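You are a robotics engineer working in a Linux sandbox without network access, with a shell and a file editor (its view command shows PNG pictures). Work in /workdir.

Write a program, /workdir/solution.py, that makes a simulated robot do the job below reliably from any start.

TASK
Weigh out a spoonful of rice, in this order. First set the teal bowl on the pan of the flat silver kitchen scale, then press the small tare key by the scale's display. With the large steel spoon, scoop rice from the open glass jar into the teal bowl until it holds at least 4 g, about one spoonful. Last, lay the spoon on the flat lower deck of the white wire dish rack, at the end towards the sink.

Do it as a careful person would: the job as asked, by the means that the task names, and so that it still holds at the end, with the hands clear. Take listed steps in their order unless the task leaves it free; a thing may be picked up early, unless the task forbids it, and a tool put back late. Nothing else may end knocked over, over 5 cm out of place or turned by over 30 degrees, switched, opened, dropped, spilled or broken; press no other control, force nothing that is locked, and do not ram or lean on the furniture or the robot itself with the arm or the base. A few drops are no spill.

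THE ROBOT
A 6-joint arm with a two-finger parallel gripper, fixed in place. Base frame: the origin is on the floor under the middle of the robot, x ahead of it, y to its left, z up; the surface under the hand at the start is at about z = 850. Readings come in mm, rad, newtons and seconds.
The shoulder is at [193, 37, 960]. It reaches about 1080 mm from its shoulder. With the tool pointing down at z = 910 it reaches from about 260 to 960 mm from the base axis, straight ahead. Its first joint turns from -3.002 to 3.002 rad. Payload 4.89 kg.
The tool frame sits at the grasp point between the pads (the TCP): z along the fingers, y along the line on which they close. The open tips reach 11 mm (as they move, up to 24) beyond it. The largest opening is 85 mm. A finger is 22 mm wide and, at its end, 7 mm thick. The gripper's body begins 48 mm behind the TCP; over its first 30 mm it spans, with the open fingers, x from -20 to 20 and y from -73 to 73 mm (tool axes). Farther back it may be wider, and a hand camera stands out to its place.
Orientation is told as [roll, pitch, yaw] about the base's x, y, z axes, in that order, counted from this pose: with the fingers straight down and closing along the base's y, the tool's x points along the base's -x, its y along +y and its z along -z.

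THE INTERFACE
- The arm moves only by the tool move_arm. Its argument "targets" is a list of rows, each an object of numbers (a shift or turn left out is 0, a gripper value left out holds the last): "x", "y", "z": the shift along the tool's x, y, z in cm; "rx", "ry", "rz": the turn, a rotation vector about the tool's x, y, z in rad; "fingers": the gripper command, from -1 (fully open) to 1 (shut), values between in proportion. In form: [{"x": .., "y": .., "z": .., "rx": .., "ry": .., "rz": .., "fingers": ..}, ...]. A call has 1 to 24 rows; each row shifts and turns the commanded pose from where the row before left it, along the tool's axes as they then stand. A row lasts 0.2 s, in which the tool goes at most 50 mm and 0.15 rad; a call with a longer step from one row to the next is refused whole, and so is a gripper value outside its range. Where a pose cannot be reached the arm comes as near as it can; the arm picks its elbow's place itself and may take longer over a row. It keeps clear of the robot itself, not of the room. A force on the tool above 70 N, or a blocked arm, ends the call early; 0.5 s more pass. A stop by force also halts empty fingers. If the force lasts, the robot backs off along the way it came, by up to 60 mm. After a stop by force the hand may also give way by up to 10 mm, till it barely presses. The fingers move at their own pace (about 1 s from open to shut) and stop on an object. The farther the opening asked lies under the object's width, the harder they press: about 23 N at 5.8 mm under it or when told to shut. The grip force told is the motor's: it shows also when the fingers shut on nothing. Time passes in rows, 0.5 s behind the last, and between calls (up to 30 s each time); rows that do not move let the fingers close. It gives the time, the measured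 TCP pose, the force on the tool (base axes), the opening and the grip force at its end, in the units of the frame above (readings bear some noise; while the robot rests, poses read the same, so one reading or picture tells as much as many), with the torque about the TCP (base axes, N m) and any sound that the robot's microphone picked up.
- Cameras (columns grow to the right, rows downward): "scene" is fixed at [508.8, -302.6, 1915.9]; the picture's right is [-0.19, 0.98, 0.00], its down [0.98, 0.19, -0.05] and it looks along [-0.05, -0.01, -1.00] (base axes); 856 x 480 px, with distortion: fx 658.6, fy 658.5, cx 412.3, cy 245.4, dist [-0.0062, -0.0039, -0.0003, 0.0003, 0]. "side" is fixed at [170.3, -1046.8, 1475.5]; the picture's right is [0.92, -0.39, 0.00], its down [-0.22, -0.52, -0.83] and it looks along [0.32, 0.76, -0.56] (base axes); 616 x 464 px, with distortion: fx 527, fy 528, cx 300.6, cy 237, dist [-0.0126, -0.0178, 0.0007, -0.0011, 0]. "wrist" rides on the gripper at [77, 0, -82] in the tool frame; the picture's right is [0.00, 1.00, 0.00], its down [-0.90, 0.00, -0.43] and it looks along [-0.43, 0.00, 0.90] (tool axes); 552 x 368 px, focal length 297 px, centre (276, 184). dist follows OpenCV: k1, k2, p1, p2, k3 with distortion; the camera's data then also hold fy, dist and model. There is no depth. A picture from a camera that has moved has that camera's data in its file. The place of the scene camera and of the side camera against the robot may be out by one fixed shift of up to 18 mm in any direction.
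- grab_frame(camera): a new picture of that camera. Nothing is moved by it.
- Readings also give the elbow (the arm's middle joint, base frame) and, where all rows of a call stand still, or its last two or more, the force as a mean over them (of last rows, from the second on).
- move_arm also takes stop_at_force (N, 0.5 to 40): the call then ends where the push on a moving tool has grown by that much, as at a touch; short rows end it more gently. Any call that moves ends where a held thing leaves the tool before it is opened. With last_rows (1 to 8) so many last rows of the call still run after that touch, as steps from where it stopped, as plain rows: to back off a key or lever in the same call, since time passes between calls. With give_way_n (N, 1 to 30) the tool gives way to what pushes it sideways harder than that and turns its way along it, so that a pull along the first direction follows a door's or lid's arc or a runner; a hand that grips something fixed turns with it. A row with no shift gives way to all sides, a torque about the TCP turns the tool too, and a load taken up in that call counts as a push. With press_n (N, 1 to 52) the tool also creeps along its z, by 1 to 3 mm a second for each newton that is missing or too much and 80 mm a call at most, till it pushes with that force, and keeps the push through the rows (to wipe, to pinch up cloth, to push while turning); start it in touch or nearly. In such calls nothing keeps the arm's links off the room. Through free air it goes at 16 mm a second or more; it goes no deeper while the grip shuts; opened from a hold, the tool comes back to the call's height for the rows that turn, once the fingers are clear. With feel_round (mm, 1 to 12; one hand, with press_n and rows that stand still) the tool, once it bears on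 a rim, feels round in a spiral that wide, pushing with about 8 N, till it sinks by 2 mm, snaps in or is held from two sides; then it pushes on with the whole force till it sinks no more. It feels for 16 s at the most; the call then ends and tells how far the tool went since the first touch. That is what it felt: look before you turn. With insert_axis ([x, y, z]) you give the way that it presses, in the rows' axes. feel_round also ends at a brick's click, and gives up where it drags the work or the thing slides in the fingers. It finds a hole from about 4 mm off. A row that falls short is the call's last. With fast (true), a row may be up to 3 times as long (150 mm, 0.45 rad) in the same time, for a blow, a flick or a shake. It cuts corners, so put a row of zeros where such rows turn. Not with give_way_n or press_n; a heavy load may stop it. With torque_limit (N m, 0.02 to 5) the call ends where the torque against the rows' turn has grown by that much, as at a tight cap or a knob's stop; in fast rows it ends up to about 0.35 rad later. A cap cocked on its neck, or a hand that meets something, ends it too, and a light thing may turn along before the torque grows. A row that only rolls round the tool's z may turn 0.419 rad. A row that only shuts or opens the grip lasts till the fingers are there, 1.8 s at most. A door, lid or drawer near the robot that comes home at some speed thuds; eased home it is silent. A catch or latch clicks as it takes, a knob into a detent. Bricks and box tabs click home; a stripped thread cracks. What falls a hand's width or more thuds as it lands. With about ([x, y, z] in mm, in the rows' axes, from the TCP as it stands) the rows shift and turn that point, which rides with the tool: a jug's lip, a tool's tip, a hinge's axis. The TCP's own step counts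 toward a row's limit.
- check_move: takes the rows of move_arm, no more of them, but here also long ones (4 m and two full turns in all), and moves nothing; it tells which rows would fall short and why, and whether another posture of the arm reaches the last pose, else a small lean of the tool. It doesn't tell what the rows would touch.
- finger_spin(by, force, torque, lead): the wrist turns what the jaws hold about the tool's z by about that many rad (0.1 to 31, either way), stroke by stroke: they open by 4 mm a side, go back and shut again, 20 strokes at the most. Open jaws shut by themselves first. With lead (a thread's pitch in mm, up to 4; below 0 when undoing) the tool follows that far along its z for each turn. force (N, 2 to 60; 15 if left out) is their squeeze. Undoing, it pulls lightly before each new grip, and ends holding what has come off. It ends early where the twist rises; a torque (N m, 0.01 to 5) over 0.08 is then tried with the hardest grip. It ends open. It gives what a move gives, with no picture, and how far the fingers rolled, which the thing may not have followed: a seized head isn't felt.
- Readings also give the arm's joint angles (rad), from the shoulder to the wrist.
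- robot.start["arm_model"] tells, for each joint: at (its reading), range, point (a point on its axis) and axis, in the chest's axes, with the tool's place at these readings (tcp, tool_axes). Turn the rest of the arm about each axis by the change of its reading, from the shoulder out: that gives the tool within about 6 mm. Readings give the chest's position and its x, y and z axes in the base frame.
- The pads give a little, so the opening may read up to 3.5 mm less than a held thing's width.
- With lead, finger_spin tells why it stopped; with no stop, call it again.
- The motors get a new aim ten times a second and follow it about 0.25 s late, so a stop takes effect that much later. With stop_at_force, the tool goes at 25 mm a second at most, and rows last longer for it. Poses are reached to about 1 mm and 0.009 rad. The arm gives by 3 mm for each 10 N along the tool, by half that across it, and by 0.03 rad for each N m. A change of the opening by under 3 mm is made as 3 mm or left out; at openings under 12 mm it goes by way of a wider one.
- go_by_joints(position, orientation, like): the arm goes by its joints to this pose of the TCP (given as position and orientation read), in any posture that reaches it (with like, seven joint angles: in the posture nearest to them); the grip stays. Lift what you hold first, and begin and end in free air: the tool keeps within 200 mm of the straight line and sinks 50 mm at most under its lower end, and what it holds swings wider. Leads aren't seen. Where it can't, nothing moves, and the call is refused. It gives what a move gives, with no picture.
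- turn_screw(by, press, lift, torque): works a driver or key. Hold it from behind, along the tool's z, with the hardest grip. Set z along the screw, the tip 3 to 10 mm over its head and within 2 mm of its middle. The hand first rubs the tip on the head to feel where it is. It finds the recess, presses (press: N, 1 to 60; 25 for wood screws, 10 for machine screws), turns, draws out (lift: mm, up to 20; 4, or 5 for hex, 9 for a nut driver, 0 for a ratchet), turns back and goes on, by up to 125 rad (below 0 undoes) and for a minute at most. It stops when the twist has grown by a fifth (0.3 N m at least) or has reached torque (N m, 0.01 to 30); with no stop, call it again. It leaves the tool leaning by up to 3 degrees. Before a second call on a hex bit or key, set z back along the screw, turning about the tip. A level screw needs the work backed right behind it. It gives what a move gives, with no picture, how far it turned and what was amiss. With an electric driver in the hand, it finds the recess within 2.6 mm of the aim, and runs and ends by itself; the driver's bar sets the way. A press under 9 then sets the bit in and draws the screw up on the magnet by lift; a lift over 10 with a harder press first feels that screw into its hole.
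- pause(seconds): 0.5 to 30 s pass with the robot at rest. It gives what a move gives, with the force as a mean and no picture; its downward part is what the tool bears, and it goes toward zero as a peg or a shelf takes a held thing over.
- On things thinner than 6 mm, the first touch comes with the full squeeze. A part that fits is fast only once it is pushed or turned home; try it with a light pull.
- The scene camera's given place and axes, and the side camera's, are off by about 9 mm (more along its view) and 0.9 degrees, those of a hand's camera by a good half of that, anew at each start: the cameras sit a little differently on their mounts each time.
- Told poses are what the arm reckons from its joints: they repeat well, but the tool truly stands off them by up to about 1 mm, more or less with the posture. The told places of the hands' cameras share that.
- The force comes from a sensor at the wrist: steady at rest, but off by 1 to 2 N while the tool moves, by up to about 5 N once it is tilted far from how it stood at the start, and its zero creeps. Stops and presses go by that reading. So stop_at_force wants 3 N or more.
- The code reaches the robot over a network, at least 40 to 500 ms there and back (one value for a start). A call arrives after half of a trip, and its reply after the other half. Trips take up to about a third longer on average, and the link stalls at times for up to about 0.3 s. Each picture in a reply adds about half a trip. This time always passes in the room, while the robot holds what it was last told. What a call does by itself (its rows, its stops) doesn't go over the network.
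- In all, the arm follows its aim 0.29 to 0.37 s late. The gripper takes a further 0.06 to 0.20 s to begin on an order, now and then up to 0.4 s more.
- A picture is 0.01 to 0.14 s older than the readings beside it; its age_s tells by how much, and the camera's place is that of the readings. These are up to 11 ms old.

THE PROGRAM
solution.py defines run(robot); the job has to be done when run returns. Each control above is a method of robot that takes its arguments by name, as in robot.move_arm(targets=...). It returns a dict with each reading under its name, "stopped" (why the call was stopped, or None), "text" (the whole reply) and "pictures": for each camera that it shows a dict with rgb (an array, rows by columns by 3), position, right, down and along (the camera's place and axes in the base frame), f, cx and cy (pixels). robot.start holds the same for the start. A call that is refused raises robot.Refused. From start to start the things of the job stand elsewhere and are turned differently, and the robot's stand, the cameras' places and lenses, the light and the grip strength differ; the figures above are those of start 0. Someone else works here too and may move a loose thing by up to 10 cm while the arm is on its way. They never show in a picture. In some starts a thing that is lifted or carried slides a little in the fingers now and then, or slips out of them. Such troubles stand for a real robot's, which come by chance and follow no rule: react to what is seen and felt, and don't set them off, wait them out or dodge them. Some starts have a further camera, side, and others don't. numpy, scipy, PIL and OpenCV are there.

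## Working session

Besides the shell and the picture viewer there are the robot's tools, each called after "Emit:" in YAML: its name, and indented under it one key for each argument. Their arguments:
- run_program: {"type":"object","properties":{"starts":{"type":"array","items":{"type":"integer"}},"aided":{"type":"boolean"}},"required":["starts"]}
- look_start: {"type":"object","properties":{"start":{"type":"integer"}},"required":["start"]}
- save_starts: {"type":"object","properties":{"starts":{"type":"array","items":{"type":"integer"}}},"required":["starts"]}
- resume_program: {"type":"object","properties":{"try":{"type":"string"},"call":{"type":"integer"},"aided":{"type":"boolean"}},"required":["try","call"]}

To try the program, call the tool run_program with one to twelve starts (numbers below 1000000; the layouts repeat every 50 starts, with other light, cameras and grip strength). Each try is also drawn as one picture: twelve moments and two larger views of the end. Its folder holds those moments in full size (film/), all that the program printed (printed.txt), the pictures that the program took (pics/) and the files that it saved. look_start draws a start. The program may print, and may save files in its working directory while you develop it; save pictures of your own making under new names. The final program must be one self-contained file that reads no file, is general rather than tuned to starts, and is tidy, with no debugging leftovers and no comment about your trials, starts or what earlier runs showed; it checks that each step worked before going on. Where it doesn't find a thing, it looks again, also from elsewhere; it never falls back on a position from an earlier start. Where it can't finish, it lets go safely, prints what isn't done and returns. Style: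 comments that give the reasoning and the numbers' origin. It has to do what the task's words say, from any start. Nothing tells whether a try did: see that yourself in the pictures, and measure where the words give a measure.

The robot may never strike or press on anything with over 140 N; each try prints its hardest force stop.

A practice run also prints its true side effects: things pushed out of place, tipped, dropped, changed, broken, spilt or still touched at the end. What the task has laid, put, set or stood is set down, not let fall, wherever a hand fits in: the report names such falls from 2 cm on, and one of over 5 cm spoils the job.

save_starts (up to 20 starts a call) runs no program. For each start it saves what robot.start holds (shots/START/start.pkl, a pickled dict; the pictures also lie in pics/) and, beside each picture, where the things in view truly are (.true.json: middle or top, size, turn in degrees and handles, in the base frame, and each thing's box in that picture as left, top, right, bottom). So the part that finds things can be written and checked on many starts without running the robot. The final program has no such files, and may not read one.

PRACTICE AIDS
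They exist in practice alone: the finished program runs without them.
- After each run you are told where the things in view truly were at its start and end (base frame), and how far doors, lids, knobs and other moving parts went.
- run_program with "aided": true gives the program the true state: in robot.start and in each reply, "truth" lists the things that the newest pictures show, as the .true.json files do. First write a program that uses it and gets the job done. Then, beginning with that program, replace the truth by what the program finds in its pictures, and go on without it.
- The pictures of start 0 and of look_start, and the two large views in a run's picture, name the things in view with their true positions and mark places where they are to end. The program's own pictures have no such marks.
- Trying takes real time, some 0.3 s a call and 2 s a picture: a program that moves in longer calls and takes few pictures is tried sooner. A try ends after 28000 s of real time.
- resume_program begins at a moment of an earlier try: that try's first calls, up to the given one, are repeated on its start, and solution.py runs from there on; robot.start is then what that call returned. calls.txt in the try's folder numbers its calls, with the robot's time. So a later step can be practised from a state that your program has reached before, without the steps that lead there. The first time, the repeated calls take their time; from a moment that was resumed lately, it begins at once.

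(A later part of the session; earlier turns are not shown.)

Emit:
run_program:
  starts: [55,62,15,16,17,18,19,51,53,56,60,63]
  aided: true

```text
start 55: the program ran to its end; ended at 523 s after 237 calls; force stops 0; side effects: none; picture: runs/027_start55/film.png
truly, at the start (base frame, mm): bowl middle [704.0, -119.0, 880.0], turned -123.0 degrees; kitchen scale pan top [263.0, -576.0, 868.0], turned -140.0 degrees; kitchen scale tare button middle [155.0, -532.0, 869.0], slid to -0.0 (shut 0.0, open 2.0); spoon middle [477.0, -270.0, 853.0], turned -140.0 degrees; rice jar middle [440.0, -485.0, 924.0], turned -162.0 degrees; dish rack top [643.0, -643.0, 901.0], turned -140.0 degrees; lid middle [560.0, -448.0, 858.0], turned 130.0 degrees; kitchen scale middle [252.0, -562.0, 859.0], turned -140.0 degrees
truly, at the end (base frame, mm): bowl middle [266.0, -578.0, 898.0], turned -127.0 degrees; kitchen scale pan top [263.0, -576.0, 868.0], turned -140.0 degrees; kitchen scale tare button middle [155.0, -532.0, 869.0], slid to -0.0 (shut 0.0, open 2.0); spoon middle [646.0, -641.0, 905.0], turned -114.0 degrees; rice jar middle [440.0, -485.0, 924.0], turned -162.0 degrees; dish rack top [643.0, -643.0, 901.0], turned -140.0 degrees; cutlery cup middle [726.0, -724.0, 948.0], turned -140.0 degrees; dish rack middle [585.0, -731.0, 988.0], turned -140.0 degrees; drip tray middle [585.0, -731.0, 869.0], turned -140.0 degrees; lid middle [560.0, -448.0, 858.0], turned 130.0 degrees; tap spout middle [965.0, -428.0, 902.0], turned to 0.0 degrees (shut -28.0, open 28.0); washing-up liquid middle [1042.0, -543.0, 963.0], turned -140.0 degrees; kitchen tap middle [1022.0, -434.0, 943.0], turned to -0.0 degrees (shut 0.0, open 28.0)
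truly, parts that move: kitchen scale tare button slides from 0 (shut) to 2 (open) mm: -0 at the start, -0 to 2 on the way, -0 at the end; hob power key slides from 0 (shut) to 2 (open) mm: -0 at the start, -0 to -0 on the way, -0 at the end; back ring key slides from 0 (shut) to 2 (open) mm: -0 at the start, -0 to -0 on the way, -0 at the end; front ring key slides from 0 (shut) to 2 (open) mm: -0 at the start, -0 to -0 on the way, -0 at the end; hob minus key slides from 0 (shut) to 2 (open) mm: -0 at the start, -0 to -0 on the way, -0 at the end; tap spout turns from -28 (shut) to 28 (open) degrees: 0 at the start, 0 to 0 on the way, 0 at the end; left sink cupboard door turns from 0 (shut) to 88 (open) degrees: 0 at the start, 0 to 0 on the way, 0 at the end; cutlery drawer slides from 0 (shut) to 350 (open) mm: 0 at the start, 0 to 0 on the way, 0 at the end
STOP 85 fill_bowl/hold_spoon/take_spoon/move stopped in row 4: the held thing left the tool; the commanded pose is now the measured one
The scale shows 0 g.
The scale shows 2 g.
The scale shows 2 g.
The scale shows 3 g.
The scale shows 4 g.
The scale shows 5 g.
Done.
calls 238 pics 63 t 523.1 real 2245

start 62: the program ran to its end; ended at 303 s after 147 calls; force stops 0; side effects: none; picture: runs/027_start62/film.png
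truly, at the start (base frame, mm): bowl middle [685.0, -96.0, 880.0], turned -106.0 degrees; kitchen scale pan top [273.0, -543.0, 868.0], turned -138.0 degrees; kitchen scale tare button middle [163.0, -503.0, 869.0], slid to -0.0 (shut 0.0, open 2.0); spoon middle [455.0, -248.0, 853.0], turned -140.0 degrees; rice jar middle [466.0, -451.0, 924.0], turned 51.0 degrees; dish rack top [655.0, -594.0, 901.0], turned -138.0 degrees; lid middle [564.0, -402.0, 858.0], turned 132.0 degrees
truly, at the end (base frame, mm): bowl middle [274.0, -542.0, 898.0], turned -106.0 degrees; kitchen scale pan top [273.0, -543.0, 868.0], turned -138.0 degrees; kitchen scale tare button middle [163.0, -503.0, 869.0], slid to -0.0 (shut 0.0, open 2.0); spoon middle [660.0, -591.0, 905.0], turned -110.0 degrees; rice jar middle [466.0, -451.0, 924.0], turned 51.0 degrees; dish rack top [655.0, -594.0, 901.0], turned -138.0 degrees; cutlery cup middle [742.0, -670.0, 948.0], turned -138.0 degrees; dish rack middle [602.0, -683.0, 988.0], turned -138.0 degrees; drip tray middle [602.0, -683.0, 869.0], turned -138.0 degrees; lid middle [564.0, -402.0, 858.0], turned 132.0 degrees; tap spout middle [968.0, -365.0, 902.0], turned to 0.0 degrees (shut -28.0, open 28.0); washing-up liquid middle [1049.0, -476.0, 963.0], turned -138.0 degrees; kitchen tap middle [1025.0, -368.0, 943.0], turned to -0.0 degrees (shut 0.0, open 28.0)
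truly, parts that move: kitchen scale tare button slides from 0 (shut) to 2 (open) mm: -0 at the start, -0 to 1.6 on the way, -0 at the end; hob power key slides from 0 (shut) to 2 (open) mm: -0 at the start, -0 to -0 on the way, -0 at the end; back ring key slides from 0 (shut) to 2 (open) mm: -0 at the start, -0 to -0 on the way, -0 at the end; front ring key slides from 0 (shut) to 2 (open) mm: -0 at the start, -0 to -0 on the way, -0 at the end; hob minus key slides from 0 (shut) to 2 (open) mm: -0 at the start, -0 to -0 on the way, -0 at the end; tap spout turns from -28 (shut) to 28 (open) degrees: 0 at the start, 0 to 0 on the way, 0 at the end; left sink cupboard door turns from 0 (shut) to 88 (open) degrees: 0 at the start, 0 to 0 on the way, 0 at the end; hob plus key slides from 0 (shut) to 2 (open) mm: -0 at the start, -0 to -0 on the way, -0 at the end
The scale shows 0 g.
The scale shows 2 g.
The scale shows 4 g.
The scale shows 5 g.
Done.
calls 148 pics 40 t 303.2 real 1470

start 15: the program ran to its end; ended at 390 s after 173 calls; force stops 0; side effects: none; picture: runs/027_start15/film.png
truly, at the start (base frame, mm): bowl middle [671.0, -126.0, 880.0], turned -48.0 degrees; kitchen scale pan top [214.0, -555.0, 868.0], turned -139.0 degrees; kitchen scale tare button middle [105.0, -513.0, 869.0], slid to -0.0 (shut 0.0, open 2.0); spoon middle [425.0, -271.0, 853.0], turned -62.0 degrees; rice jar middle [340.0, -424.0, 924.0], turned 172.0 degrees; dish rack top [595.0, -616.0, 901.0], turned -139.0 degrees
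truly, at the end (base frame, mm): bowl middle [215.0, -557.0, 898.0], turned -49.0 degrees; kitchen scale pan top [214.0, -555.0, 868.0], turned -139.0 degrees; kitchen scale tare button middle [105.0, -513.0, 869.0], slid to -0.0 (shut 0.0, open 2.0); spoon middle [598.0, -613.0, 905.0], turned -114.0 degrees; rice jar middle [340.0, -424.0, 924.0], turned 172.0 degrees; dish rack top [595.0, -616.0, 901.0], turned -139.0 degrees; cutlery cup middle [679.0, -696.0, 948.0], turned -139.0 degrees; dish rack middle [539.0, -704.0, 988.0], turned -139.0 degrees; lid middle [509.0, -422.0, 858.0], turned 131.0 degrees; drip tray middle [539.0, -704.0, 869.0], turned -139.0 degrees; tap spout middle [913.0, -396.0, 902.0], turned to 0.0 degrees (shut -28.0, open 28.0); washing-up liquid middle [992.0, -510.0, 963.0], turned -139.0 degrees; kitchen tap middle [971.0, -401.0, 943.0], turned to -0.0 degrees (shut 0.0, open 28.0)
truly, parts that move: kitchen scale tare button slides from 0 (shut) to 2 (open) mm: -0 at the start, -0 to 1.5 on the way, -0 at the end; hob power key slides from 0 (shut) to 2 (open) mm: -0 at the start, -0 to -0 on the way, -0 at the end; back ring key slides from 0 (shut) to 2 (open) mm: -0 at the start, -0 to -0 on the way, -0 at the end; front ring key slides from 0 (shut) to 2 (open) mm: -0 at the start, -0 to -0 on the way, -0 at the end; hob minus key slides from 0 (shut) to 2 (open) mm: -0 at the start, -0 to -0 on the way, -0 at the end; tap spout turns from -28 (shut) to 28 (open) degrees: 0 at the start, 0 to 0 on the way, 0 at the end; kitchen tap turns from 0 (shut) to 28 (open) degrees: -0 at the start, -0 to -0 on the way, -0 at the end; left sink cupboard door turns from 0 (shut) to 88 (open) degrees: 0 at the start, 0 to 0 on the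 way, 0 at the end
The scale shows 0 g.
The scale shows 3 g.
The scale shows 4 g.
The scale shows 4 g.
The scale shows 5 g.
Done.
calls 174 pics 47 t 389.8 real 1743

start 16: the program ran to its end; ended at 363 s after 169 calls; force stops 0; side effects: spoon on the floor; spoon was dropped, not set down; picture: runs/027_start16/film.png
truly, at the start (base frame, mm): bowl middle [607.0, -102.0, 880.0], turned -72.0 degrees; kitchen scale pan top [219.0, -545.0, 868.0], turned -135.0 degrees; kitchen scale tare button middle [106.0, -511.0, 869.0], slid to -0.0 (shut 0.0, open 2.0); spoon middle [386.0, -251.0, 853.0], turned 173.0 degrees; rice jar middle [329.0, -415.0, 924.0], turned -30.0 degrees; dish rack top [603.0, -575.0, 901.0], turned -135.0 degrees; lid middle [502.0, -389.0, 858.0], turned 135.0 degrees; kitchen scale middle [206.0, -532.0, 859.0], turned -135.0 degrees
truly, at the end (base frame, mm): bowl middle [218.0, -544.0, 898.0], turned -71.0 degrees; kitchen scale pan top [219.0, -545.0, 868.0], turned -135.0 degrees; kitchen scale tare button middle [106.0, -511.0, 869.0], slid to -0.0 (shut 0.0, open 2.0); spoon middle [461.0, 432.0, 3.0], turned 70.0 degrees; rice jar middle [329.0, -415.0, 924.0], turned -30.0 degrees; dish rack top [603.0, -575.0, 901.0], turned -135.0 degrees; lid middle [502.0, -389.0, 858.0], turned 135.0 degrees; kitchen scale middle [206.0, -532.0, 859.0], turned -135.0 degrees; dish rack middle [554.0, -667.0, 988.0], turned -135.0 degrees
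truly, parts that move: kitchen scale tare button slides from 0 (shut) to 2 (open) mm: -0 at the start, -0 to 1.1 on the way, -0 at the end; hob power key slides from 0 (shut) to 2 (open) mm: -0 at the start, -0 to -0 on the way, -0 at the end; back ring key slides from 0 (shut) to 2 (open) mm: -0 at the start, -0 to -0 on the way, -0 at the end; front ring key slides from 0 (shut) to 2 (open) mm: -0 at the start, -0 to -0 on the way, -0 at the end; hob minus key slides from 0 (shut) to 2 (open) mm: -0 at the start, -0 to -0 on the way, -0 at the end; tap spout turns from -28 (shut) to 28 (open) degrees: 0 at the start, 0 to 0 on the way, 0 at the end; kitchen tap turns from 0 (shut) to 28 (open) degrees: -0 at the start, -0 to -0 on the way, -0 at the end; left sink cupboard door turns from 0 (shut) to 88 (open) degrees: 0 at the start, 0 to 0 on the way, 0 at the end
The scale shows 0 g.
The scale shows 2 g.
The scale shows 3 g.
The scale shows 4 g.
HEARD thud fill_bowl/scoop/come_by/travel/move 151
STOP 151 fill_bowl/scoop/come_by/travel/move stopped in row 5: the held thing left the tool; the commanded pose is now the measured one
Not done: scooping the rice, laying the spoon in the rack (the spoon is nowhere in sight).
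calls 170 pics 51 t 363.2 real 1593

start 17: the program ran to its end; ended at 330 s after 145 calls; force stops 0; side effects: none; picture: runs/027_start17/film.png
truly, at the start (base frame, mm): bowl middle [596.0, -44.0, 880.0], turned -44.0 degrees; kitchen scale pan top [251.0, -521.0, 868.0], turned -133.0 degrees; kitchen scale tare button middle [137.0, -490.0, 869.0], slid to -0.0 (shut 0.0, open 2.0); spoon middle [391.0, -181.0, 853.0], turned -139.0 degrees; rice jar middle [434.0, -419.0, 924.0], turned 146.0 degrees; dish rack top [635.0, -543.0, 901.0], turned -133.0 degrees; hob power key middle [140.0, -621.0, 856.0], slid to -0.0 (shut 0.0, open 2.0); kitchen scale middle [237.0, -509.0, 859.0], turned -133.0 degrees; back ring key middle [103.0, -661.0, 856.0], slid to -0.0 (shut 0.0, open 2.0); front ring key middle [65.0, -701.0, 856.0], slid to -0.0 (shut 0.0, open 2.0); hob minus key middle [27.0, -741.0, 856.0], slid to -0.0 (shut 0.0, open 2.0); hob plus key middle [-10.0, -781.0, 856.0], slid to -0.0 (shut 0.0, open 2.0)
truly, at the end (base frame, mm): bowl middle [250.0, -519.0, 898.0], turned -44.0 degrees; kitchen scale pan top [251.0, -521.0, 868.0], turned -133.0 degrees; kitchen scale tare button middle [137.0, -490.0, 869.0], slid to -0.0 (shut 0.0, open 2.0); spoon middle [638.0, -538.0, 905.0], turned -107.0 degrees; rice jar middle [434.0, -419.0, 924.0], turned 146.0 degrees; dish rack top [635.0, -543.0, 901.0], turned -133.0 degrees; cutlery cup middle [727.0, -613.0, 948.0], turned -133.0 degrees; dish rack middle [589.0, -636.0, 988.0], turned -133.0 degrees; lid middle [530.0, -358.0, 858.0], turned 137.0 degrees; drip tray middle [589.0, -636.0, 869.0], turned -133.0 degrees; tap spout middle [929.0, -291.0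, 902.0], turned to 0.0 degrees (shut -28.0, open 28.0); washing-up liquid middle [1019.0, -396.0, 963.0], turned -133.0 degrees; kitchen tap middle [987.0, -289.0, 943.0], turned to -0.0 degrees (shut 0.0, open 28.0)
truly, parts that move: kitchen scale tare button slides from 0 (shut) to 2 (open) mm: -0 at the start, -0 to 2 on the way, -0 at the end; hob power key slides from 0 (shut) to 2 (open) mm: -0 at the start, -0 to -0 on the way, -0 at the end; back ring key slides from 0 (shut) to 2 (open) mm: -0 at the start, -0 to -0 on the way, -0 at the end; front ring key slides from 0 (shut) to 2 (open) mm: -0 at the start, -0 to -0 on the way, -0 at the end; hob minus key slides from 0 (shut) to 2 (open) mm: -0 at the start, -0 to -0 on the way, -0 at the end; hob plus key slides from 0 (shut) to 2 (open) mm: -0 at the start, -0 to -0 on the way, -0 at the end; tap spout turns from -28 (shut) to 28 (open) degrees: 0 at the start, 0 to 0 on the way, 0 at the end; left sink cupboard door turns from 0 (shut) to 88 (open) degrees: 0 at the start, 0 to 0 on the way, 0 at the end
The scale shows 0 g.
The scale shows 3 g.
The scale shows 4 g.
The scale shows 6 g.
Done.
calls 146 pics 39 t 329.5 real 1571

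start 18: the program ran to its end; ended at 369 s after 189 calls; force stops 0; side effects: none; picture: runs/027_start18/film.png
truly, at the start (base frame, mm): bowl middle [696.0, -73.0, 880.0], turned 103.0 degrees; kitchen scale pan top [307.0, -575.0, 868.0], turned -132.0 degrees; kitchen scale tare button middle [193.0, -546.0, 869.0], slid to -0.0 (shut 0.0, open 2.0); spoon middle [436.0, -268.0, 853.0], turned -160.0 degrees; rice jar middle [394.0, -445.0, 924.0], turned 57.0 degrees; dish rack top [692.0, -589.0, 901.0], turned -132.0 degrees; kitchen scale middle [294.0, -563.0, 859.0], turned -132.0 degrees; hob power key middle [199.0, -677.0, 856.0], slid to -0.0 (shut 0.0, open 2.0)
truly, at the end (base frame, mm): bowl middle [306.0, -576.0, 898.0], turned 103.0 degrees; kitchen scale pan top [307.0, -575.0, 868.0], turned -132.0 degrees; kitchen scale tare button middle [193.0, -546.0, 869.0], slid to -0.0 (shut 0.0, open 2.0); spoon middle [694.0, -511.0, 904.0], turned 116.0 degrees; rice jar middle [394.0, -445.0, 924.0], turned 57.0 degrees; dish rack top [692.0, -589.0, 901.0], turned -132.0 degrees; lid middle [584.0, -407.0, 858.0], turned 138.0 degrees; kitchen scale middle [294.0, -563.0, 859.0], turned -132.0 degrees; dish rack middle [648.0, -683.0, 988.0], turned -132.0 degrees
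truly, parts that move: kitchen scale tare button slides from 0 (shut) to 2 (open) mm: -0 at the start, -0 to 1.6 on the way, -0 at the end; hob power key slides from 0 (shut) to 2 (open) mm: -0 at the start, -0 to -0 on the way, -0 at the end; back ring key slides from 0 (shut) to 2 (open) mm: -0 at the start, -0 to -0 on the way, -0 at the end; front ring key slides from 0 (shut) to 2 (open) mm: -0 at the start, -0 to -0 on the way, -0 at the end; hob minus key slides from 0 (shut) to 2 (open) mm: -0 at the start, -0 to -0 on the way, -0 at the end; tap spout turns from -28 (shut) to 28 (open) degrees: 0 at the start, 0 to 0 on the way, 0 at the end; kitchen tap turns from 0 (shut) to 28 (open) degrees: -0 at the start, -0 to -0 on the way, -0 at the end; left sink cupboard door turns from 0 (shut) to 88 (open) degrees: 0 at the start, 0 to 0 on the way, 0 at the end
The scale shows 2 g.
The scale shows 3 g.
The scale shows 4 g.
The scale shows 5 g.
Not done: laying the spoon in the rack (the spoon is nowhere in sight).
calls 190 pics 56 t 369.4 real 1711

start 19: the program ran to its end; ended at 394 s after 200 calls; force stops 0; side effects: none; picture: runs/027_start19/film.png
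truly, at the start (base frame, mm): bowl middle [688.0, -123.0, 880.0], turned -173.0 degrees; kitchen scale pan top [288.0, -594.0, 868.0], turned -132.0 degrees; kitchen scale tare button middle [174.0, -566.0, 869.0], slid to -0.0 (shut 0.0, open 2.0); spoon middle [442.0, -325.0, 853.0], turned 162.0 degrees; rice jar middle [376.0, -447.0, 924.0], turned 77.0 degrees; dish rack top [674.0, -604.0, 901.0], turned -132.0 degrees; kitchen scale middle [275.0, -582.0, 859.0], turned -132.0 degrees; hob power key middle [181.0, -697.0, 856.0], slid to -0.0 (shut 0.0, open 2.0); back ring key middle [145.0, -738.0, 856.0], slid to -0.0 (shut 0.0, open 2.0)
truly, at the end (base frame, mm): bowl middle [290.0, -592.0, 898.0], turned -171.0 degrees; kitchen scale pan top [288.0, -594.0, 868.0], turned -132.0 degrees; kitchen scale tare button middle [174.0, -566.0, 869.0], slid to -0.0 (shut 0.0, open 2.0); spoon middle [671.0, -526.0, 904.0], turned 118.0 degrees; rice jar middle [376.0, -447.0, 924.0], turned 77.0 degrees; dish rack top [674.0, -604.0, 901.0], turned -132.0 degrees; lid middle [563.0, -423.0, 858.0], turned 138.0 degrees; kitchen scale middle [275.0, -582.0, 859.0], turned -132.0 degrees; dish rack middle [630.0, -699.0, 988.0], turned -132.0 degrees
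truly, parts that move: kitchen scale tare button slides from 0 (shut) to 2 (open) mm: -0 at the start, -0 to 2 on the way, -0 at the end; hob power key slides from 0 (shut) to 2 (open) mm: -0 at the start, -0 to -0 on the way, -0 at the end; back ring key slides from 0 (shut) to 2 (open) mm: -0 at the start, -0 to -0 on the way, -0 at the end; front ring key slides from 0 (shut) to 2 (open) mm: -0 at the start, -0 to -0 on the way, -0 at the end; hob minus key slides from 0 (shut) to 2 (open) mm: -0 at the start, -0 to -0 on the way, -0 at the end; tap spout turns from -28 (shut) to 28 (open) degrees: 0 at the start, 0 to 0 on the way, 0 at the end; kitchen tap turns from 0 (shut) to 28 (open) degrees: -0 at the start, -0 to -0 on the way, -0 at the end; hob plus key slides from 0 (shut) to 2 (open) mm: -0 at the start, -0 to -0 on the way, -0 at the end
The scale shows 0 g.
The scale shows 0 g.
The scale shows 3 g.
The scale shows 4 g.
The scale shows 5 g.
Not done: laying the spoon in the rack (the spoon is nowhere in sight).
calls 201 pics 58 t 393.5 real 1952

start 51: the program ran to its end; ended at 366 s after 176 calls; force stops 0; side effects: none; picture: runs/027_start51/film.png
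truly, at the start (base frame, mm): bowl middle [646.0, -97.0, 880.0], turned 64.0 degrees; kitchen scale pan top [228.0, -562.0, 868.0], turned -138.0 degrees; kitchen scale tare button middle [117.0, -522.0, 869.0], slid to -0.0 (shut 0.0, open 2.0); spoon middle [450.0, -267.0, 853.0], turned -173.0 degrees; rice jar middle [417.0, -466.0, 924.0], turned -44.0 degrees; dish rack top [610.0, -612.0, 901.0], turned -138.0 degrees
truly, at the end (base frame, mm): bowl middle [229.0, -561.0, 898.0], turned 63.0 degrees; kitchen scale pan top [228.0, -562.0, 868.0], turned -138.0 degrees; kitchen scale tare button middle [117.0, -522.0, 869.0], slid to -0.0 (shut 0.0, open 2.0); spoon middle [614.0, -610.0, 905.0], turned -112.0 degrees; rice jar middle [417.0, -466.0, 924.0], turned -44.0 degrees; dish rack top [610.0, -612.0, 901.0], turned -138.0 degrees; cutlery cup middle [696.0, -689.0, 948.0], turned -138.0 degrees; dish rack middle [556.0, -702.0, 988.0], turned -138.0 degrees; lid middle [519.0, -421.0, 858.0], turned 132.0 degrees; drip tray middle [556.0, -702.0, 869.0], turned -138.0 degrees; tap spout middle [922.0, -383.0, 902.0], turned to 0.0 degrees (shut -28.0, open 28.0); washing-up liquid middle [1004.0, -495.0, 963.0], turned -138.0 degrees; kitchen tap middle [980.0, -386.0, 943.0], turned to -0.0 degrees (shut 0.0, open 28.0)
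truly, parts that move: kitchen scale tare button slides from 0 (shut) to 2 (open) mm: -0 at the start, -0 to 1.6 on the way, -0 at the end; hob power key slides from 0 (shut) to 2 (open) mm: -0 at the start, -0 to -0 on the way, -0 at the end; back ring key slides from 0 (shut) to 2 (open) mm: -0 at the start, -0 to -0 on the way, -0 at the end; front ring key slides from 0 (shut) to 2 (open) mm: -0 at the start, -0 to -0 on the way, -0 at the end; hob minus key slides from 0 (shut) to 2 (open) mm: -0 at the start, -0 to -0 on the way, -0 at the end; tap spout turns from -28 (shut) to 28 (open) degrees: 0 at the start, 0 to 0 on the way, 0 at the end; left sink cupboard door turns from 0 (shut) to 88 (open) degrees: 0 at the start, 0 to 0 on the way, 0 at the end; hob plus key slides from 0 (shut) to 2 (open) mm: -0 at the start, -0 to -0 on the way, -0 at the end
The scale shows 2 g.
The scale shows 2 g.
The scale shows 3 g.
The scale shows 4 g.
The scale shows 4 g.
The scale shows 5 g.
Done.
calls 177 pics 47 t 366.0 real 1870

start 53: the program ran to its end; ended at 286 s after 137 calls; force stops 0; side effects: none; picture: runs/027_start53/film.png
truly, at the start (base frame, mm): bowl middle [730.0, -63.0, 880.0], turned 76.0 degrees; kitchen scale pan top [340.0, -555.0, 868.0], turned -131.0 degrees; kitchen scale tare button middle [226.0, -528.0, 869.0], slid to -0.0 (shut 0.0, open 2.0); spoon middle [487.0, -260.0, 853.0], turned 39.0 degrees; rice jar middle [508.0, -422.0, 924.0], turned 46.0 degrees; dish rack top [726.0, -564.0, 901.0], turned -131.0 degrees
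truly, at the end (base frame, mm): bowl middle [340.0, -555.0, 898.0], turned 76.0 degrees; kitchen scale pan top [340.0, -555.0, 868.0], turned -131.0 degrees; kitchen scale tare button middle [226.0, -528.0, 869.0], slid to -0.0 (shut 0.0, open 2.0); spoon middle [729.0, -561.0, 905.0], turned -106.0 degrees; rice jar middle [508.0, -422.0, 924.0], turned 46.0 degrees; dish rack top [726.0, -564.0, 901.0], turned -131.0 degrees; cutlery cup middle [820.0, -632.0, 948.0], turned -131.0 degrees; dish rack middle [682.0, -659.0, 988.0], turned -131.0 degrees; lid middle [614.0, -384.0, 858.0], turned 139.0 degrees; drip tray middle [682.0, -659.0, 869.0], turned -131.0 degrees; tap spout middle [1011.0, -303.0, 902.0], turned to 0.0 degrees (shut -28.0, open 28.0); washing-up liquid middle [1104.0, -405.0, 963.0], turned -131.0 degrees; kitchen tap middle [1069.0, -300.0, 943.0], turned to -0.0 degrees (shut 0.0, open 28.0)
truly, parts that move: kitchen scale tare button slides from 0 (shut) to 2 (open) mm: -0 at the start, -0 to 1.1 on the way, -0 at the end; hob power key slides from 0 (shut) to 2 (open) mm: -0 at the start, -0 to -0 on the way, -0 at the end; back ring key slides from 0 (shut) to 2 (open) mm: -0 at the start, -0 to -0 on the way, -0 at the end; front ring key slides from 0 (shut) to 2 (open) mm: -0 at the start, -0 to -0 on the way, -0 at the end; hob minus key slides from 0 (shut) to 2 (open) mm: -0 at the start, -0 to -0 on the way, -0 at the end; tap spout turns from -28 (shut) to 28 (open) degrees: 0 at the start, 0 to 0 on the way, 0 at the end; kitchen tap turns from 0 (shut) to 28 (open) degrees: -0 at the start, -0 to -0 on the way, -0 at the end; hob plus key slides from 0 (shut) to 2 (open) mm: -0 at the start, -0 to -0 on the way, -0 at the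 end
The scale shows 2 g.
The scale shows 3 g.
The scale shows 5 g.
Done.
calls 138 pics 38 t 285.6 real 1337

start 56: the program ran to its end; ended at 341 s after 159 calls; force stops 0; side effects: none; picture: runs/027_start56/film.png
truly, at the start (base frame, mm): bowl middle [643.0, -82.0, 880.0], turned 7.0 degrees; kitchen scale pan top [346.0, -569.0, 868.0], turned -129.0 degrees; kitchen scale tare button middle [230.0, -547.0, 869.0], slid to -0.0 (shut 0.0, open 2.0); spoon middle [465.0, -272.0, 853.0], turned 61.0 degrees; rice jar middle [503.0, -473.0, 924.0], turned -16.0 degrees; dish rack top [731.0, -559.0, 901.0], turned -129.0 degrees; kitchen scale middle [332.0, -558.0, 859.0], turned -129.0 degrees
truly, at the end (base frame, mm): bowl middle [345.0, -568.0, 898.0], turned 8.0 degrees; kitchen scale pan top [346.0, -569.0, 868.0], turned -129.0 degrees; kitchen scale tare button middle [230.0, -547.0, 869.0], slid to -0.0 (shut 0.0, open 2.0); spoon middle [736.0, -554.0, 905.0], turned -103.0 degrees; rice jar middle [503.0, -473.0, 924.0], turned -16.0 degrees; dish rack top [731.0, -559.0, 901.0], turned -129.0 degrees; cutlery cup middle [828.0, -622.0, 948.0], turned -129.0 degrees; dish rack middle [692.0, -656.0, 988.0], turned -129.0 degrees; lid middle [611.0, -384.0, 858.0], turned 141.0 degrees; drip tray middle [692.0, -656.0, 869.0], turned -129.0 degrees; tap spout middle [1004.0, -285.0, 902.0], turned to 0.0 degrees (shut -28.0, open 28.0); washing-up liquid middle [1102.0, -382.0, 963.0], turned -129.0 degrees; kitchen tap middle [1061.0, -278.0, 943.0], turned to -0.0 degrees (shut 0.0, open 28.0)
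truly, parts that move: kitchen scale tare button slides from 0 (shut) to 2 (open) mm: -0 at the start, -0 to 2 on the way, -0 at the end; hob power key slides from 0 (shut) to 2 (open) mm: -0 at the start, -0 to -0 on the way, -0 at the end; back ring key slides from 0 (shut) to 2 (open) mm: -0 at the start, -0 to -0 on the way, -0 at the end; front ring key slides from 0 (shut) to 2 (open) mm: -0 at the start, -0 to -0 on the way, -0 at the end; hob minus key slides from 0 (shut) to 2 (open) mm: -0 at the start, -0 to -0 on the way, -0 at the end; tap spout turns from -28 (shut) to 28 (open) degrees: 0 at the start, 0 to 0 on the way, 0 at the end; hob plus key slides from 0 (shut) to 2 (open) mm: -0 at the start, -0 to -0 on the way, -0 at the end; cutlery drawer slides from 0 (shut) to 350 (open) mm: 0 at the start, 0 to 0 on the way, 0 at the end
The scale shows 0 g.
The scale shows 2 g.
The scale shows 3 g.
The scale shows 4 g.
The scale shows 5 g.
Done.
calls 160 pics 42 t 341.3 real 1654

start 60: the program ran to its end; ended at 361 s after 160 calls; force stops 0; side effects: spoon was let fall 3 cm into its place; picture: runs/027_start60/film.png
truly, at the start (base frame, mm): bowl middle [673.0, -70.0, 880.0], turned -102.0 degrees; kitchen scale pan top [344.0, -517.0, 868.0], turned -129.0 degrees; kitchen scale tare button middle [228.0, -495.0, 869.0], slid to -0.0 (shut 0.0, open 2.0); spoon middle [492.0, -175.0, 853.0], turned -129.0 degrees; rice jar middle [390.0, -346.0, 924.0], turned -78.0 degrees; dish rack top [729.0, -508.0, 901.0], turned -129.0 degrees; lid middle [609.0, -333.0, 858.0], turned 141.0 degrees
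truly, at the end (base frame, mm): bowl middle [345.0, -517.0, 898.0], turned -102.0 degrees; kitchen scale pan top [344.0, -517.0, 868.0], turned -129.0 degrees; kitchen scale tare button middle [228.0, -495.0, 869.0], slid to -0.0 (shut 0.0, open 2.0); spoon middle [553.0, -32.0, 852.0], turned -68.0 degrees; rice jar middle [390.0, -346.0, 924.0], turned -78.0 degrees; dish rack top [729.0, -508.0, 901.0], turned -129.0 degrees; lid middle [609.0, -333.0, 858.0], turned 141.0 degrees
truly, parts that move: kitchen scale tare button slides from 0 (shut) to 2 (open) mm: -0 at the start, -0 to 1.1 on the way, -0 at the end; hob power key slides from 0 (shut) to 2 (open) mm: -0 at the start, -0 to -0 on the way, -0 at the end; back ring key slides from 0 (shut) to 2 (open) mm: -0 at the start, -0 to -0 on the way, -0 at the end; front ring key slides from 0 (shut) to 2 (open) mm: -0 at the start, -0 to -0 on the way, -0 at the end; hob minus key slides from 0 (shut) to 2 (open) mm: -0 at the start, -0 to -0 on the way, -0 at the end; tap spout turns from -28 (shut) to 28 (open) degrees: 0 at the start, 0 to 0 on the way, 0 at the end; kitchen tap turns from 0 (shut) to 28 (open) degrees: -0 at the start, -0 to -0 on the way, -0 at the end; hob plus key slides from 0 (shut) to 2 (open) mm: -0 at the start, -0 to -0 on the way, -0 at the end
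The scale shows 0 g.
The scale shows 0 g.
The scale shows 2 g.
STOP 155 fill_bowl/scoop/come_by/travel/move stopped in row 5: the held thing left the tool; the commanded pose is now the measured one
Not done: scooping the rice, laying the spoon in the rack (there is no free way for the arm).
calls 161 pics 48 t 361.0 real 1552

start 63: the program ran to its end; ended at 381 s after 175 calls; force stops 0; side effects: none; picture: runs/027_start63/film.png
truly, at the start (base frame, mm): bowl middle [682.0, -260.0, 880.0], turned -150.0 degrees; kitchen scale pan top [215.0, -629.0, 868.0], turned -141.0 degrees; kitchen scale tare button middle [107.0, -583.0, 869.0], slid to -0.0 (shut 0.0, open 2.0); spoon middle [400.0, -368.0, 853.0], turned -57.0 degrees; rice jar middle [336.0, -523.0, 924.0], turned -126.0 degrees; dish rack top [594.0, -701.0, 901.0], turned -141.0 degrees; lid middle [514.0, -505.0, 858.0], turned 129.0 degrees
truly, at the end (base frame, mm): bowl middle [216.0, -630.0, 898.0], turned -151.0 degrees; kitchen scale pan top [215.0, -629.0, 868.0], turned -141.0 degrees; kitchen scale tare button middle [107.0, -583.0, 869.0], slid to -0.0 (shut 0.0, open 2.0); spoon middle [599.0, -698.0, 905.0], turned -115.0 degrees; rice jar middle [336.0, -523.0, 924.0], turned -126.0 degrees; dish rack top [594.0, -701.0, 901.0], turned -141.0 degrees; cutlery cup middle [676.0, -783.0, 948.0], turned -141.0 degrees; dish rack middle [535.0, -788.0, 988.0], turned -141.0 degrees; lid middle [514.0, -505.0, 858.0], turned 129.0 degrees; drip tray middle [535.0, -788.0, 869.0], turned -141.0 degrees; tap spout middle [919.0, -490.0, 902.0], turned to 0.0 degrees (shut -28.0, open 28.0); washing-up liquid middle [994.0, -607.0, 963.0], turned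 -141.0 degrees; kitchen tap middle [976.0, -497.0, 943.0], turned to -0.0 degrees (shut 0.0, open 28.0)
truly, parts that move: kitchen scale tare button slides from 0 (shut) to 2 (open) mm: -0 at the start, -0 to 2 on the way, -0 at the end; hob power key slides from 0 (shut) to 2 (open) mm: -0 at the start, -0 to -0 on the way, -0 at the end; back ring key slides from 0 (shut) to 2 (open) mm: -0 at the start, -0 to -0 on the way, -0 at the end; front ring key slides from 0 (shut) to 2 (open) mm: -0 at the start, -0 to -0 on the way, -0 at the end; hob minus key slides from 0 (shut) to 2 (open) mm: -0 at the start, -0 to -0 on the way, -0 at the end; tap spout turns from -28 (shut) to 28 (open) degrees: 0 at the start, 0 to 0 on the way, 0 at the end; hob plus key slides from 0 (shut) to 2 (open) mm: -0 at the start, -0 to -0 on the way, -0 at the end; cutlery drawer slides from 0 (shut) to 350 (open) mm: 0 at the start, 0 to 0 on the way, 0 at the end
The scale shows 0 g.
The scale shows 2 g.
The scale shows 2 g.
The scale shows 3 g.
The scale shows 4 g.
The scale shows 5 g.
Done.
calls 176 pics 45 t 380.6 real 1871
```

```bash
cd /workdir/dev; wc -l src/*; cat src/a_head.py src/b_arm.py
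```

```text
  157 src/a_head.py
   90 src/b_arm.py
  331 src/c_eye.py
   22 src/c_stub.py
  534 src/d_job.py
 1134 total
"""Weigh out a spoonful of rice: bowl on the scale, tare, scoop, spoon into the dish rack.

Everything is found with the wrist camera, whose true seat is worked out first from a few
overlapping pictures. Lengths are in mm and angles in rad. A pose is the six numbers of the
robot's readings: x, y, z, roll, pitch, yaw.
"""
import copy
import itertools
from collections import namedtuple

import cv2
import numpy as np
from scipy.optimize import least_squares, minimize
from scipy.spatial.transform import Rotation

UP = np.array([0.0, 0.0, 1.0])
COUNTER = 850.0                         # height of the worktop, from the robot's description

# The hand. The camera's seat is from the description; the rest was felt or taken from pictures.
FINGERS_DOWN = np.diag([-1.0, 1.0, -1.0])           # the tool's axes at roll = pitch = yaw = 0
CAMERA_AT = np.array([76.9, 0.0, -81.6])
CAMERA_AXES = np.array([(0, 1, 0), (-0.9026, 0, -0.4305), (-0.4305, 0, 0.9026)]).T    # right, down, along
TIP = 24.2                              # reach of the nearly shut finger tips beyond the TCP
HEEL = np.array([-11.0, 0.0, TIP])      # the tips' corner that is lowest when the hand leans back
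PAD = np.array([0.0, 0.0, 16.0])        # where a firm grip holds the handle, well up the pads

# Sizes of the things, measured in pictures. Places on the scale count from the middle of its
# pan and places on the rack from the middle of the lower deck's end by the sink; in both, x runs
# towards the wall and y along the worktop towards the sink.
PAN_HEIGHT = 18.0
SCALE_BOX = np.array([[(-128, 93), (-86, 86), (0, PAN_HEIGHT)]])
KEY_AT, KEY_HEIGHT = (-104.0, -55.0), 21.0
DISPLAY_AT = (-104.0, 0.0)
BOWL_RADIUS, BOWL_HEIGHT = 67.5, 59.0
JAR_RADIUS, JAR_HEIGHT = 45.0, 148.0
SPOON_HALF = 94.5                       # the spoon's own frame: x from its middle to its lip, z up
LIP = np.array([SPOON_HALF, 0.0, 6.0])
DECK_HEIGHT = 51.0
RACK_FROM_SCALE = (295.0, 248.0)        # only where to look for the rack first
COUNTER_EDGE = -450.0                   # the worktop's front edge, in the rack's frame

# What the arm has to keep clear of, in the rack's frame: x, y and z ranges (z over the worktop).
FURNITURE = np.array([
    [(-152, -135), (-322, 118), (0, 154)],          # the rack's front side
    [(-152, 205), (106, 118), (0, 154)],            # its side towards the sink
    [(-150, 205), (-322, -99), (0, 277)],           # its upper tier
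    [(66, 205), (-70, 92), (0, 147)],               # its cutlery cups
    [(-110, 260), (230, 502), (0, 260)],            # tap and bottle
    [(-145, 300), (-1500, 502), (620, 1500)],       # wall cupboards with their handles
    [(-700, 300), (500, 600), (-850, 1500)],        # the wall at the worktop's end
], float)

# A grip on the spoon: how far the hand leans back from the lip, and where along the spoon it holds.
# On the bare worktop only the tips' last 2 mm meet the thin handle, which is too little to carry it
# by. So it is slid till the handle juts over the worktop's edge, and gripped firmly there.
Grip = namedtuple('Grip', 'lean along firm')
SCOOPING_GRIP = Grip(1.0, -64.0, True)  # keeps the hand out of the jar's way
RACK_GRIP = Grip(0.1, -64.0, True)      # the narrow rack wants the hand upright
SLIDING_GRIPS = [Grip(lean, along, False) for lean in (0.3, 0.55, 0, 0.9, -0.3) for along in (-40, -15, -64, 15)]

# A stop of the spoon's lip, counted from a vessel's axis and the worktop; the dip is in degrees.
Lip = namedtuple('Lip', 'ahead height dip left', defaults=[0])
BESIDE_JAR = (45, 195, 60, -85)         # the camera sees all of the jar's ring, and the spoon clear of it
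# The jar is 84 mm wide inside and filled to 80; from 100 to 118 it narrows to a neck of 64. The
# spoon goes in steeply, crosses to the far wall, and rises as flat as the near rim lets it.
INTO_JAR = [(5, 170, 70), (5, 85, 70)]
THROUGH_RICE = [(14, 70, 62), (30, 62, 59), (37, 68, 54), (37, 82, 49)]
OUT_OF_JAR = [(35, 96, 44), (27, 108, 42), (24, 120, 36), (23, 132, 27), (23, 146, 14), (23, 160, 3), (23, 195, 3)]
# Pouring keeps the fingers 165 high, over the jar beside the scale, and the lip well inside the bowl.
POURING = [(12, 195, 3), (12, 152, 12), (12, 117, 25), (8, 83, 40), (0, 55, 58), (-5, 50, 80), (-5, 50, 95)]

GRAMS_WANTED = 5                        # the display rounds, so 4 might be only 3.5 g


class Stuck(Exception):
    """A step can't be done."""


# ---------------------------------------------------------------- geometry

def turned(roll=0.0, pitch=0.0, yaw=0.0):
    return Rotation.from_euler('xyz', [roll, pitch, yaw]).as_matrix()


def towards(heading):
    return np.array([np.cos(heading), np.sin(heading), 0.0])


def wrapped(angle):
    return (angle + np.pi) % (2 * np.pi) - np.pi


def flat_distance(a, b):
    return float(np.hypot(a[0] - b[0], a[1] - b[1]))


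def apart(a, b):
    """How far two places are apart; a turn counts by what it does 80 mm from the middle."""
    return flat_distance(a, b) + 80 * abs(wrapped(a[2] - b[2]))


def at(place, x=0.0, y=0.0, height=0.0):
    """The point that lies at x, y in the frame of a place (x, y, heading), over the worktop."""
    return np.array([place[0], place[1], COUNTER + height]) + turned(yaw=place[2]) @ [x, y, 0.0]


def within(place, points):
    """The reverse of at()."""
    return (np.asarray(points) - at(place)) @ turned(yaw=place[2])


def axes_of(pose):
    return turned(*pose[3:]) @ FINGERS_DOWN


def pose_with(axes, tool_point, world_point):
    """The pose with these tool axes that brings a point riding with the tool to a given place."""
    angles = Rotation.from_matrix(axes @ FINGERS_DOWN).as_euler('xyz')
    return np.r_[world_point - axes @ tool_point, angles]


def raised(pose, by):
    return np.r_[pose[:3] + by * UP, pose[3:]]


def backed(pose, by):
    return np.r_[pose[:3] - by * axes_of(pose)[:, 2], pose[3:]]


def viewing(target, distance, yaw, pitch=0.35):
    """The pose that puts the target in the middle of the picture; pitch 0.44 looks straight down."""
    return pose_with(turned(0, pitch, yaw) @ FINGERS_DOWN, CAMERA_AT + distance * CAMERA_AXES[:, 2], target)


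def seat_of(grip):
    """The held spoon's origin and axes in the tool's frame."""
    axes = turned(pitch=-grip.lean) @ np.diag([1.0, -1.0, -1.0])
    return (PAD if grip.firm else HEEL) - grip.along * axes[:, 0], axes


def spoon_pose(grip, point, goal, heading, dip=0.0, roll=0.0):
    """The pose that brings a point of the held spoon to the goal, at this heading and dip."""
    origin, axes = seat_of(grip)
    return pose_with(turned(roll, dip, heading) @ axes.T, origin + axes @ point, goal)


def lying_pose(grip, place, height=0.0, dip=0.0, roll=0.0, swing=0.0):
    """The pose for this grip on a spoon that lies at a place, or is raised and turned at the fingers."""
    return spoon_pose(grip, (grip.along, 0, 0), at(place, grip.along, 0, height), place[2] + swing, dip, roll)


def between(a, b, step, turn):
    """Evenly spaced poses after a, up to b."""
    angle = np.linalg.norm(b[3:] - a[3:])
    count = max(1, int(np.ceil(max(np.linalg.norm(b[:3] - a[:3]) / step, angle / turn))))
    return [a + (b - a) * (i + 1) / count for i in range(count)]


# ---------------------------------------------------------------- the arm

class Arm:
    """Moves the hand through poses, and knows where its links stand for a pose."""

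    def __init__(self, robot):
        self.robot = robot
        self.shoulder = np.add(robot.start['chest position'], robot.start['arm_model']['point'][0])
        self.note(robot.start)

    def note(self, reply):
        self.reply = reply
        self.opening = reply['opening']
        self.pose = self.unwound(np.r_[reply['position'], reply['orientation']])
        return reply

    def posture(self, pose):
        """The links' places and the angles that have limits. Lengths are those of arm_model."""
        axes = axes_of(pose)
        wrist = pose[:3] - 242 * axes[:, 2]
        span = wrist - self.shoulder
        bearing = np.arctan2(span[1], span[0]) - np.arcsin(min(1, 134 / np.hypot(*span[:2])))
        ahead, left = towards(bearing), towards(bearing + np.pi / 2)
        link = np.cross(axes[:, 2], left)
        link /= max(np.linalg.norm(link), 1e-6)
        knuckle = wrist - 100 * link
        forearm_end = knuckle - 127 * left
        out, high = (forearm_end - self.shoulder) @ ahead, forearm_end[2] - self.shoulder[2]
        reach = np.hypot(out, high)
        rise = np.arctan2(high, out) + np.arccos(
            np.clip((425 ** 2 + reach ** 2 - 392 ** 2) / (2 * 425 * reach), -1, 1))
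        elbow = self.shoulder + 425 * (np.cos(rise) * ahead + np.sin(rise) * UP) + 7 * left
        twist = np.arctan2(axes[:, 0] @ np.cross(link, axes[:, 2]), -axes[:, 0] @ link)
        # Neither stretched nor folded, the last joint off its stop (3.05) and the wrist not in line.
        easy = 210 < reach < 790 and out > 60 and abs(twist) < 3.0 and abs(axes[:, 2] @ left) < 0.985
        links = [(wrist, knuckle, 50), (knuckle + 20 * left, forearm_end - 22 * left, 50),
                 (forearm_end, elbow, 60)]
        return bearing - twist, easy, links

    def unwound(self, pose):
        """The same pose with the yaw that the last joint reaches without passing its stop."""
        yaw = self.posture(pose)[0]
        return np.r_[pose[:5], yaw + wrapped(pose[5] - yaw)]

    def balls(self, pose, opening):
        """Balls (x, y, z, radius) that cover the hand and arm, the 8 of the fingers first."""
        axes = axes_of(pose)
        half = opening / 2
        rods = [((0, s * (half + 3), 13), (0, s * (half + 8), -20), 11) for s in (-1, 1)]
        rods += [((0, s * (half + 14), -28), (0, s * (46 + half / 3), -68), 19) for s in (-1, 1)]
        rods += [((0, -22, -85), (0, 22, -85), 24), ((0, 0, -125), (0, 0, -175), 41),       # body
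                 ((0, 0, -200), (0, 0, -265), 41), ((81, 0, -100), (81, 0, -100), 22),      # camera
                 ((70, 0, -108), (40, 0, -125), 8)]
        rods += [((-47, -14, z), (-47, 14, z), 12) for z in (-96, -116)]                    # box
        rods = [(pose[:3] + axes @ a, pose[:3] + axes @ b, r) for a, b, r in rods]
        rods += self.posture(pose)[2]
        counts = [4] * (len(rods) - 2) + [7, 14]
        return np.vstack([np.linspace(np.r_[a, r], np.r_[b, r], n) for (a, b, r), n in zip(rods, counts)])

    def move(self, *poses, step=45.0, turn=0.13, **options):
        """Go through the poses, by at most step and turn a row. False if the move was stopped."""
        way = [self.pose]
        for pose in poses:
            way += between(way[-1], self.unwound(pose), step, turn)
        rows = []
        for a, b in zip(way, way[1:]):
            axes = axes_of(a)
            shift = axes.T @ (b[:3] - a[:3]) / 10
            spin = Rotation.from_matrix(axes.T @ axes_of(b)).as_rotvec()
            rows.append(dict(zip(('x', 'y', 'z', 'rx', 'ry', 'rz'), map(float, np.r_[shift, spin]))))
        for first in range(0, len(rows), 24):
            if self.note(self.robot.move_arm(targets=rows[first:first + 24], **options))['stopped']:
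                return False
        return True

    def touch(self, pose, force=4.0, step=2.0):
        """Creep towards the pose. True if something was touched on the way."""
        return not self.move(pose, step=step, stop_at_force=force)

    def rise(self, by=np.inf, step=15.0):
        """Straight up, to 240 at the most: that is over the jar and keeps the wrist under the cupboards."""
        self.move(raised(self.pose, np.clip(COUNTER + 240 - self.pose[2], 0, by)), step=step)

    def open_to(self, width):
        self.note(self.robot.move_arm(targets=[{'fingers': 1 - 2 * width / 85}]))

    def shut(self):
        self.open_to(0)
```

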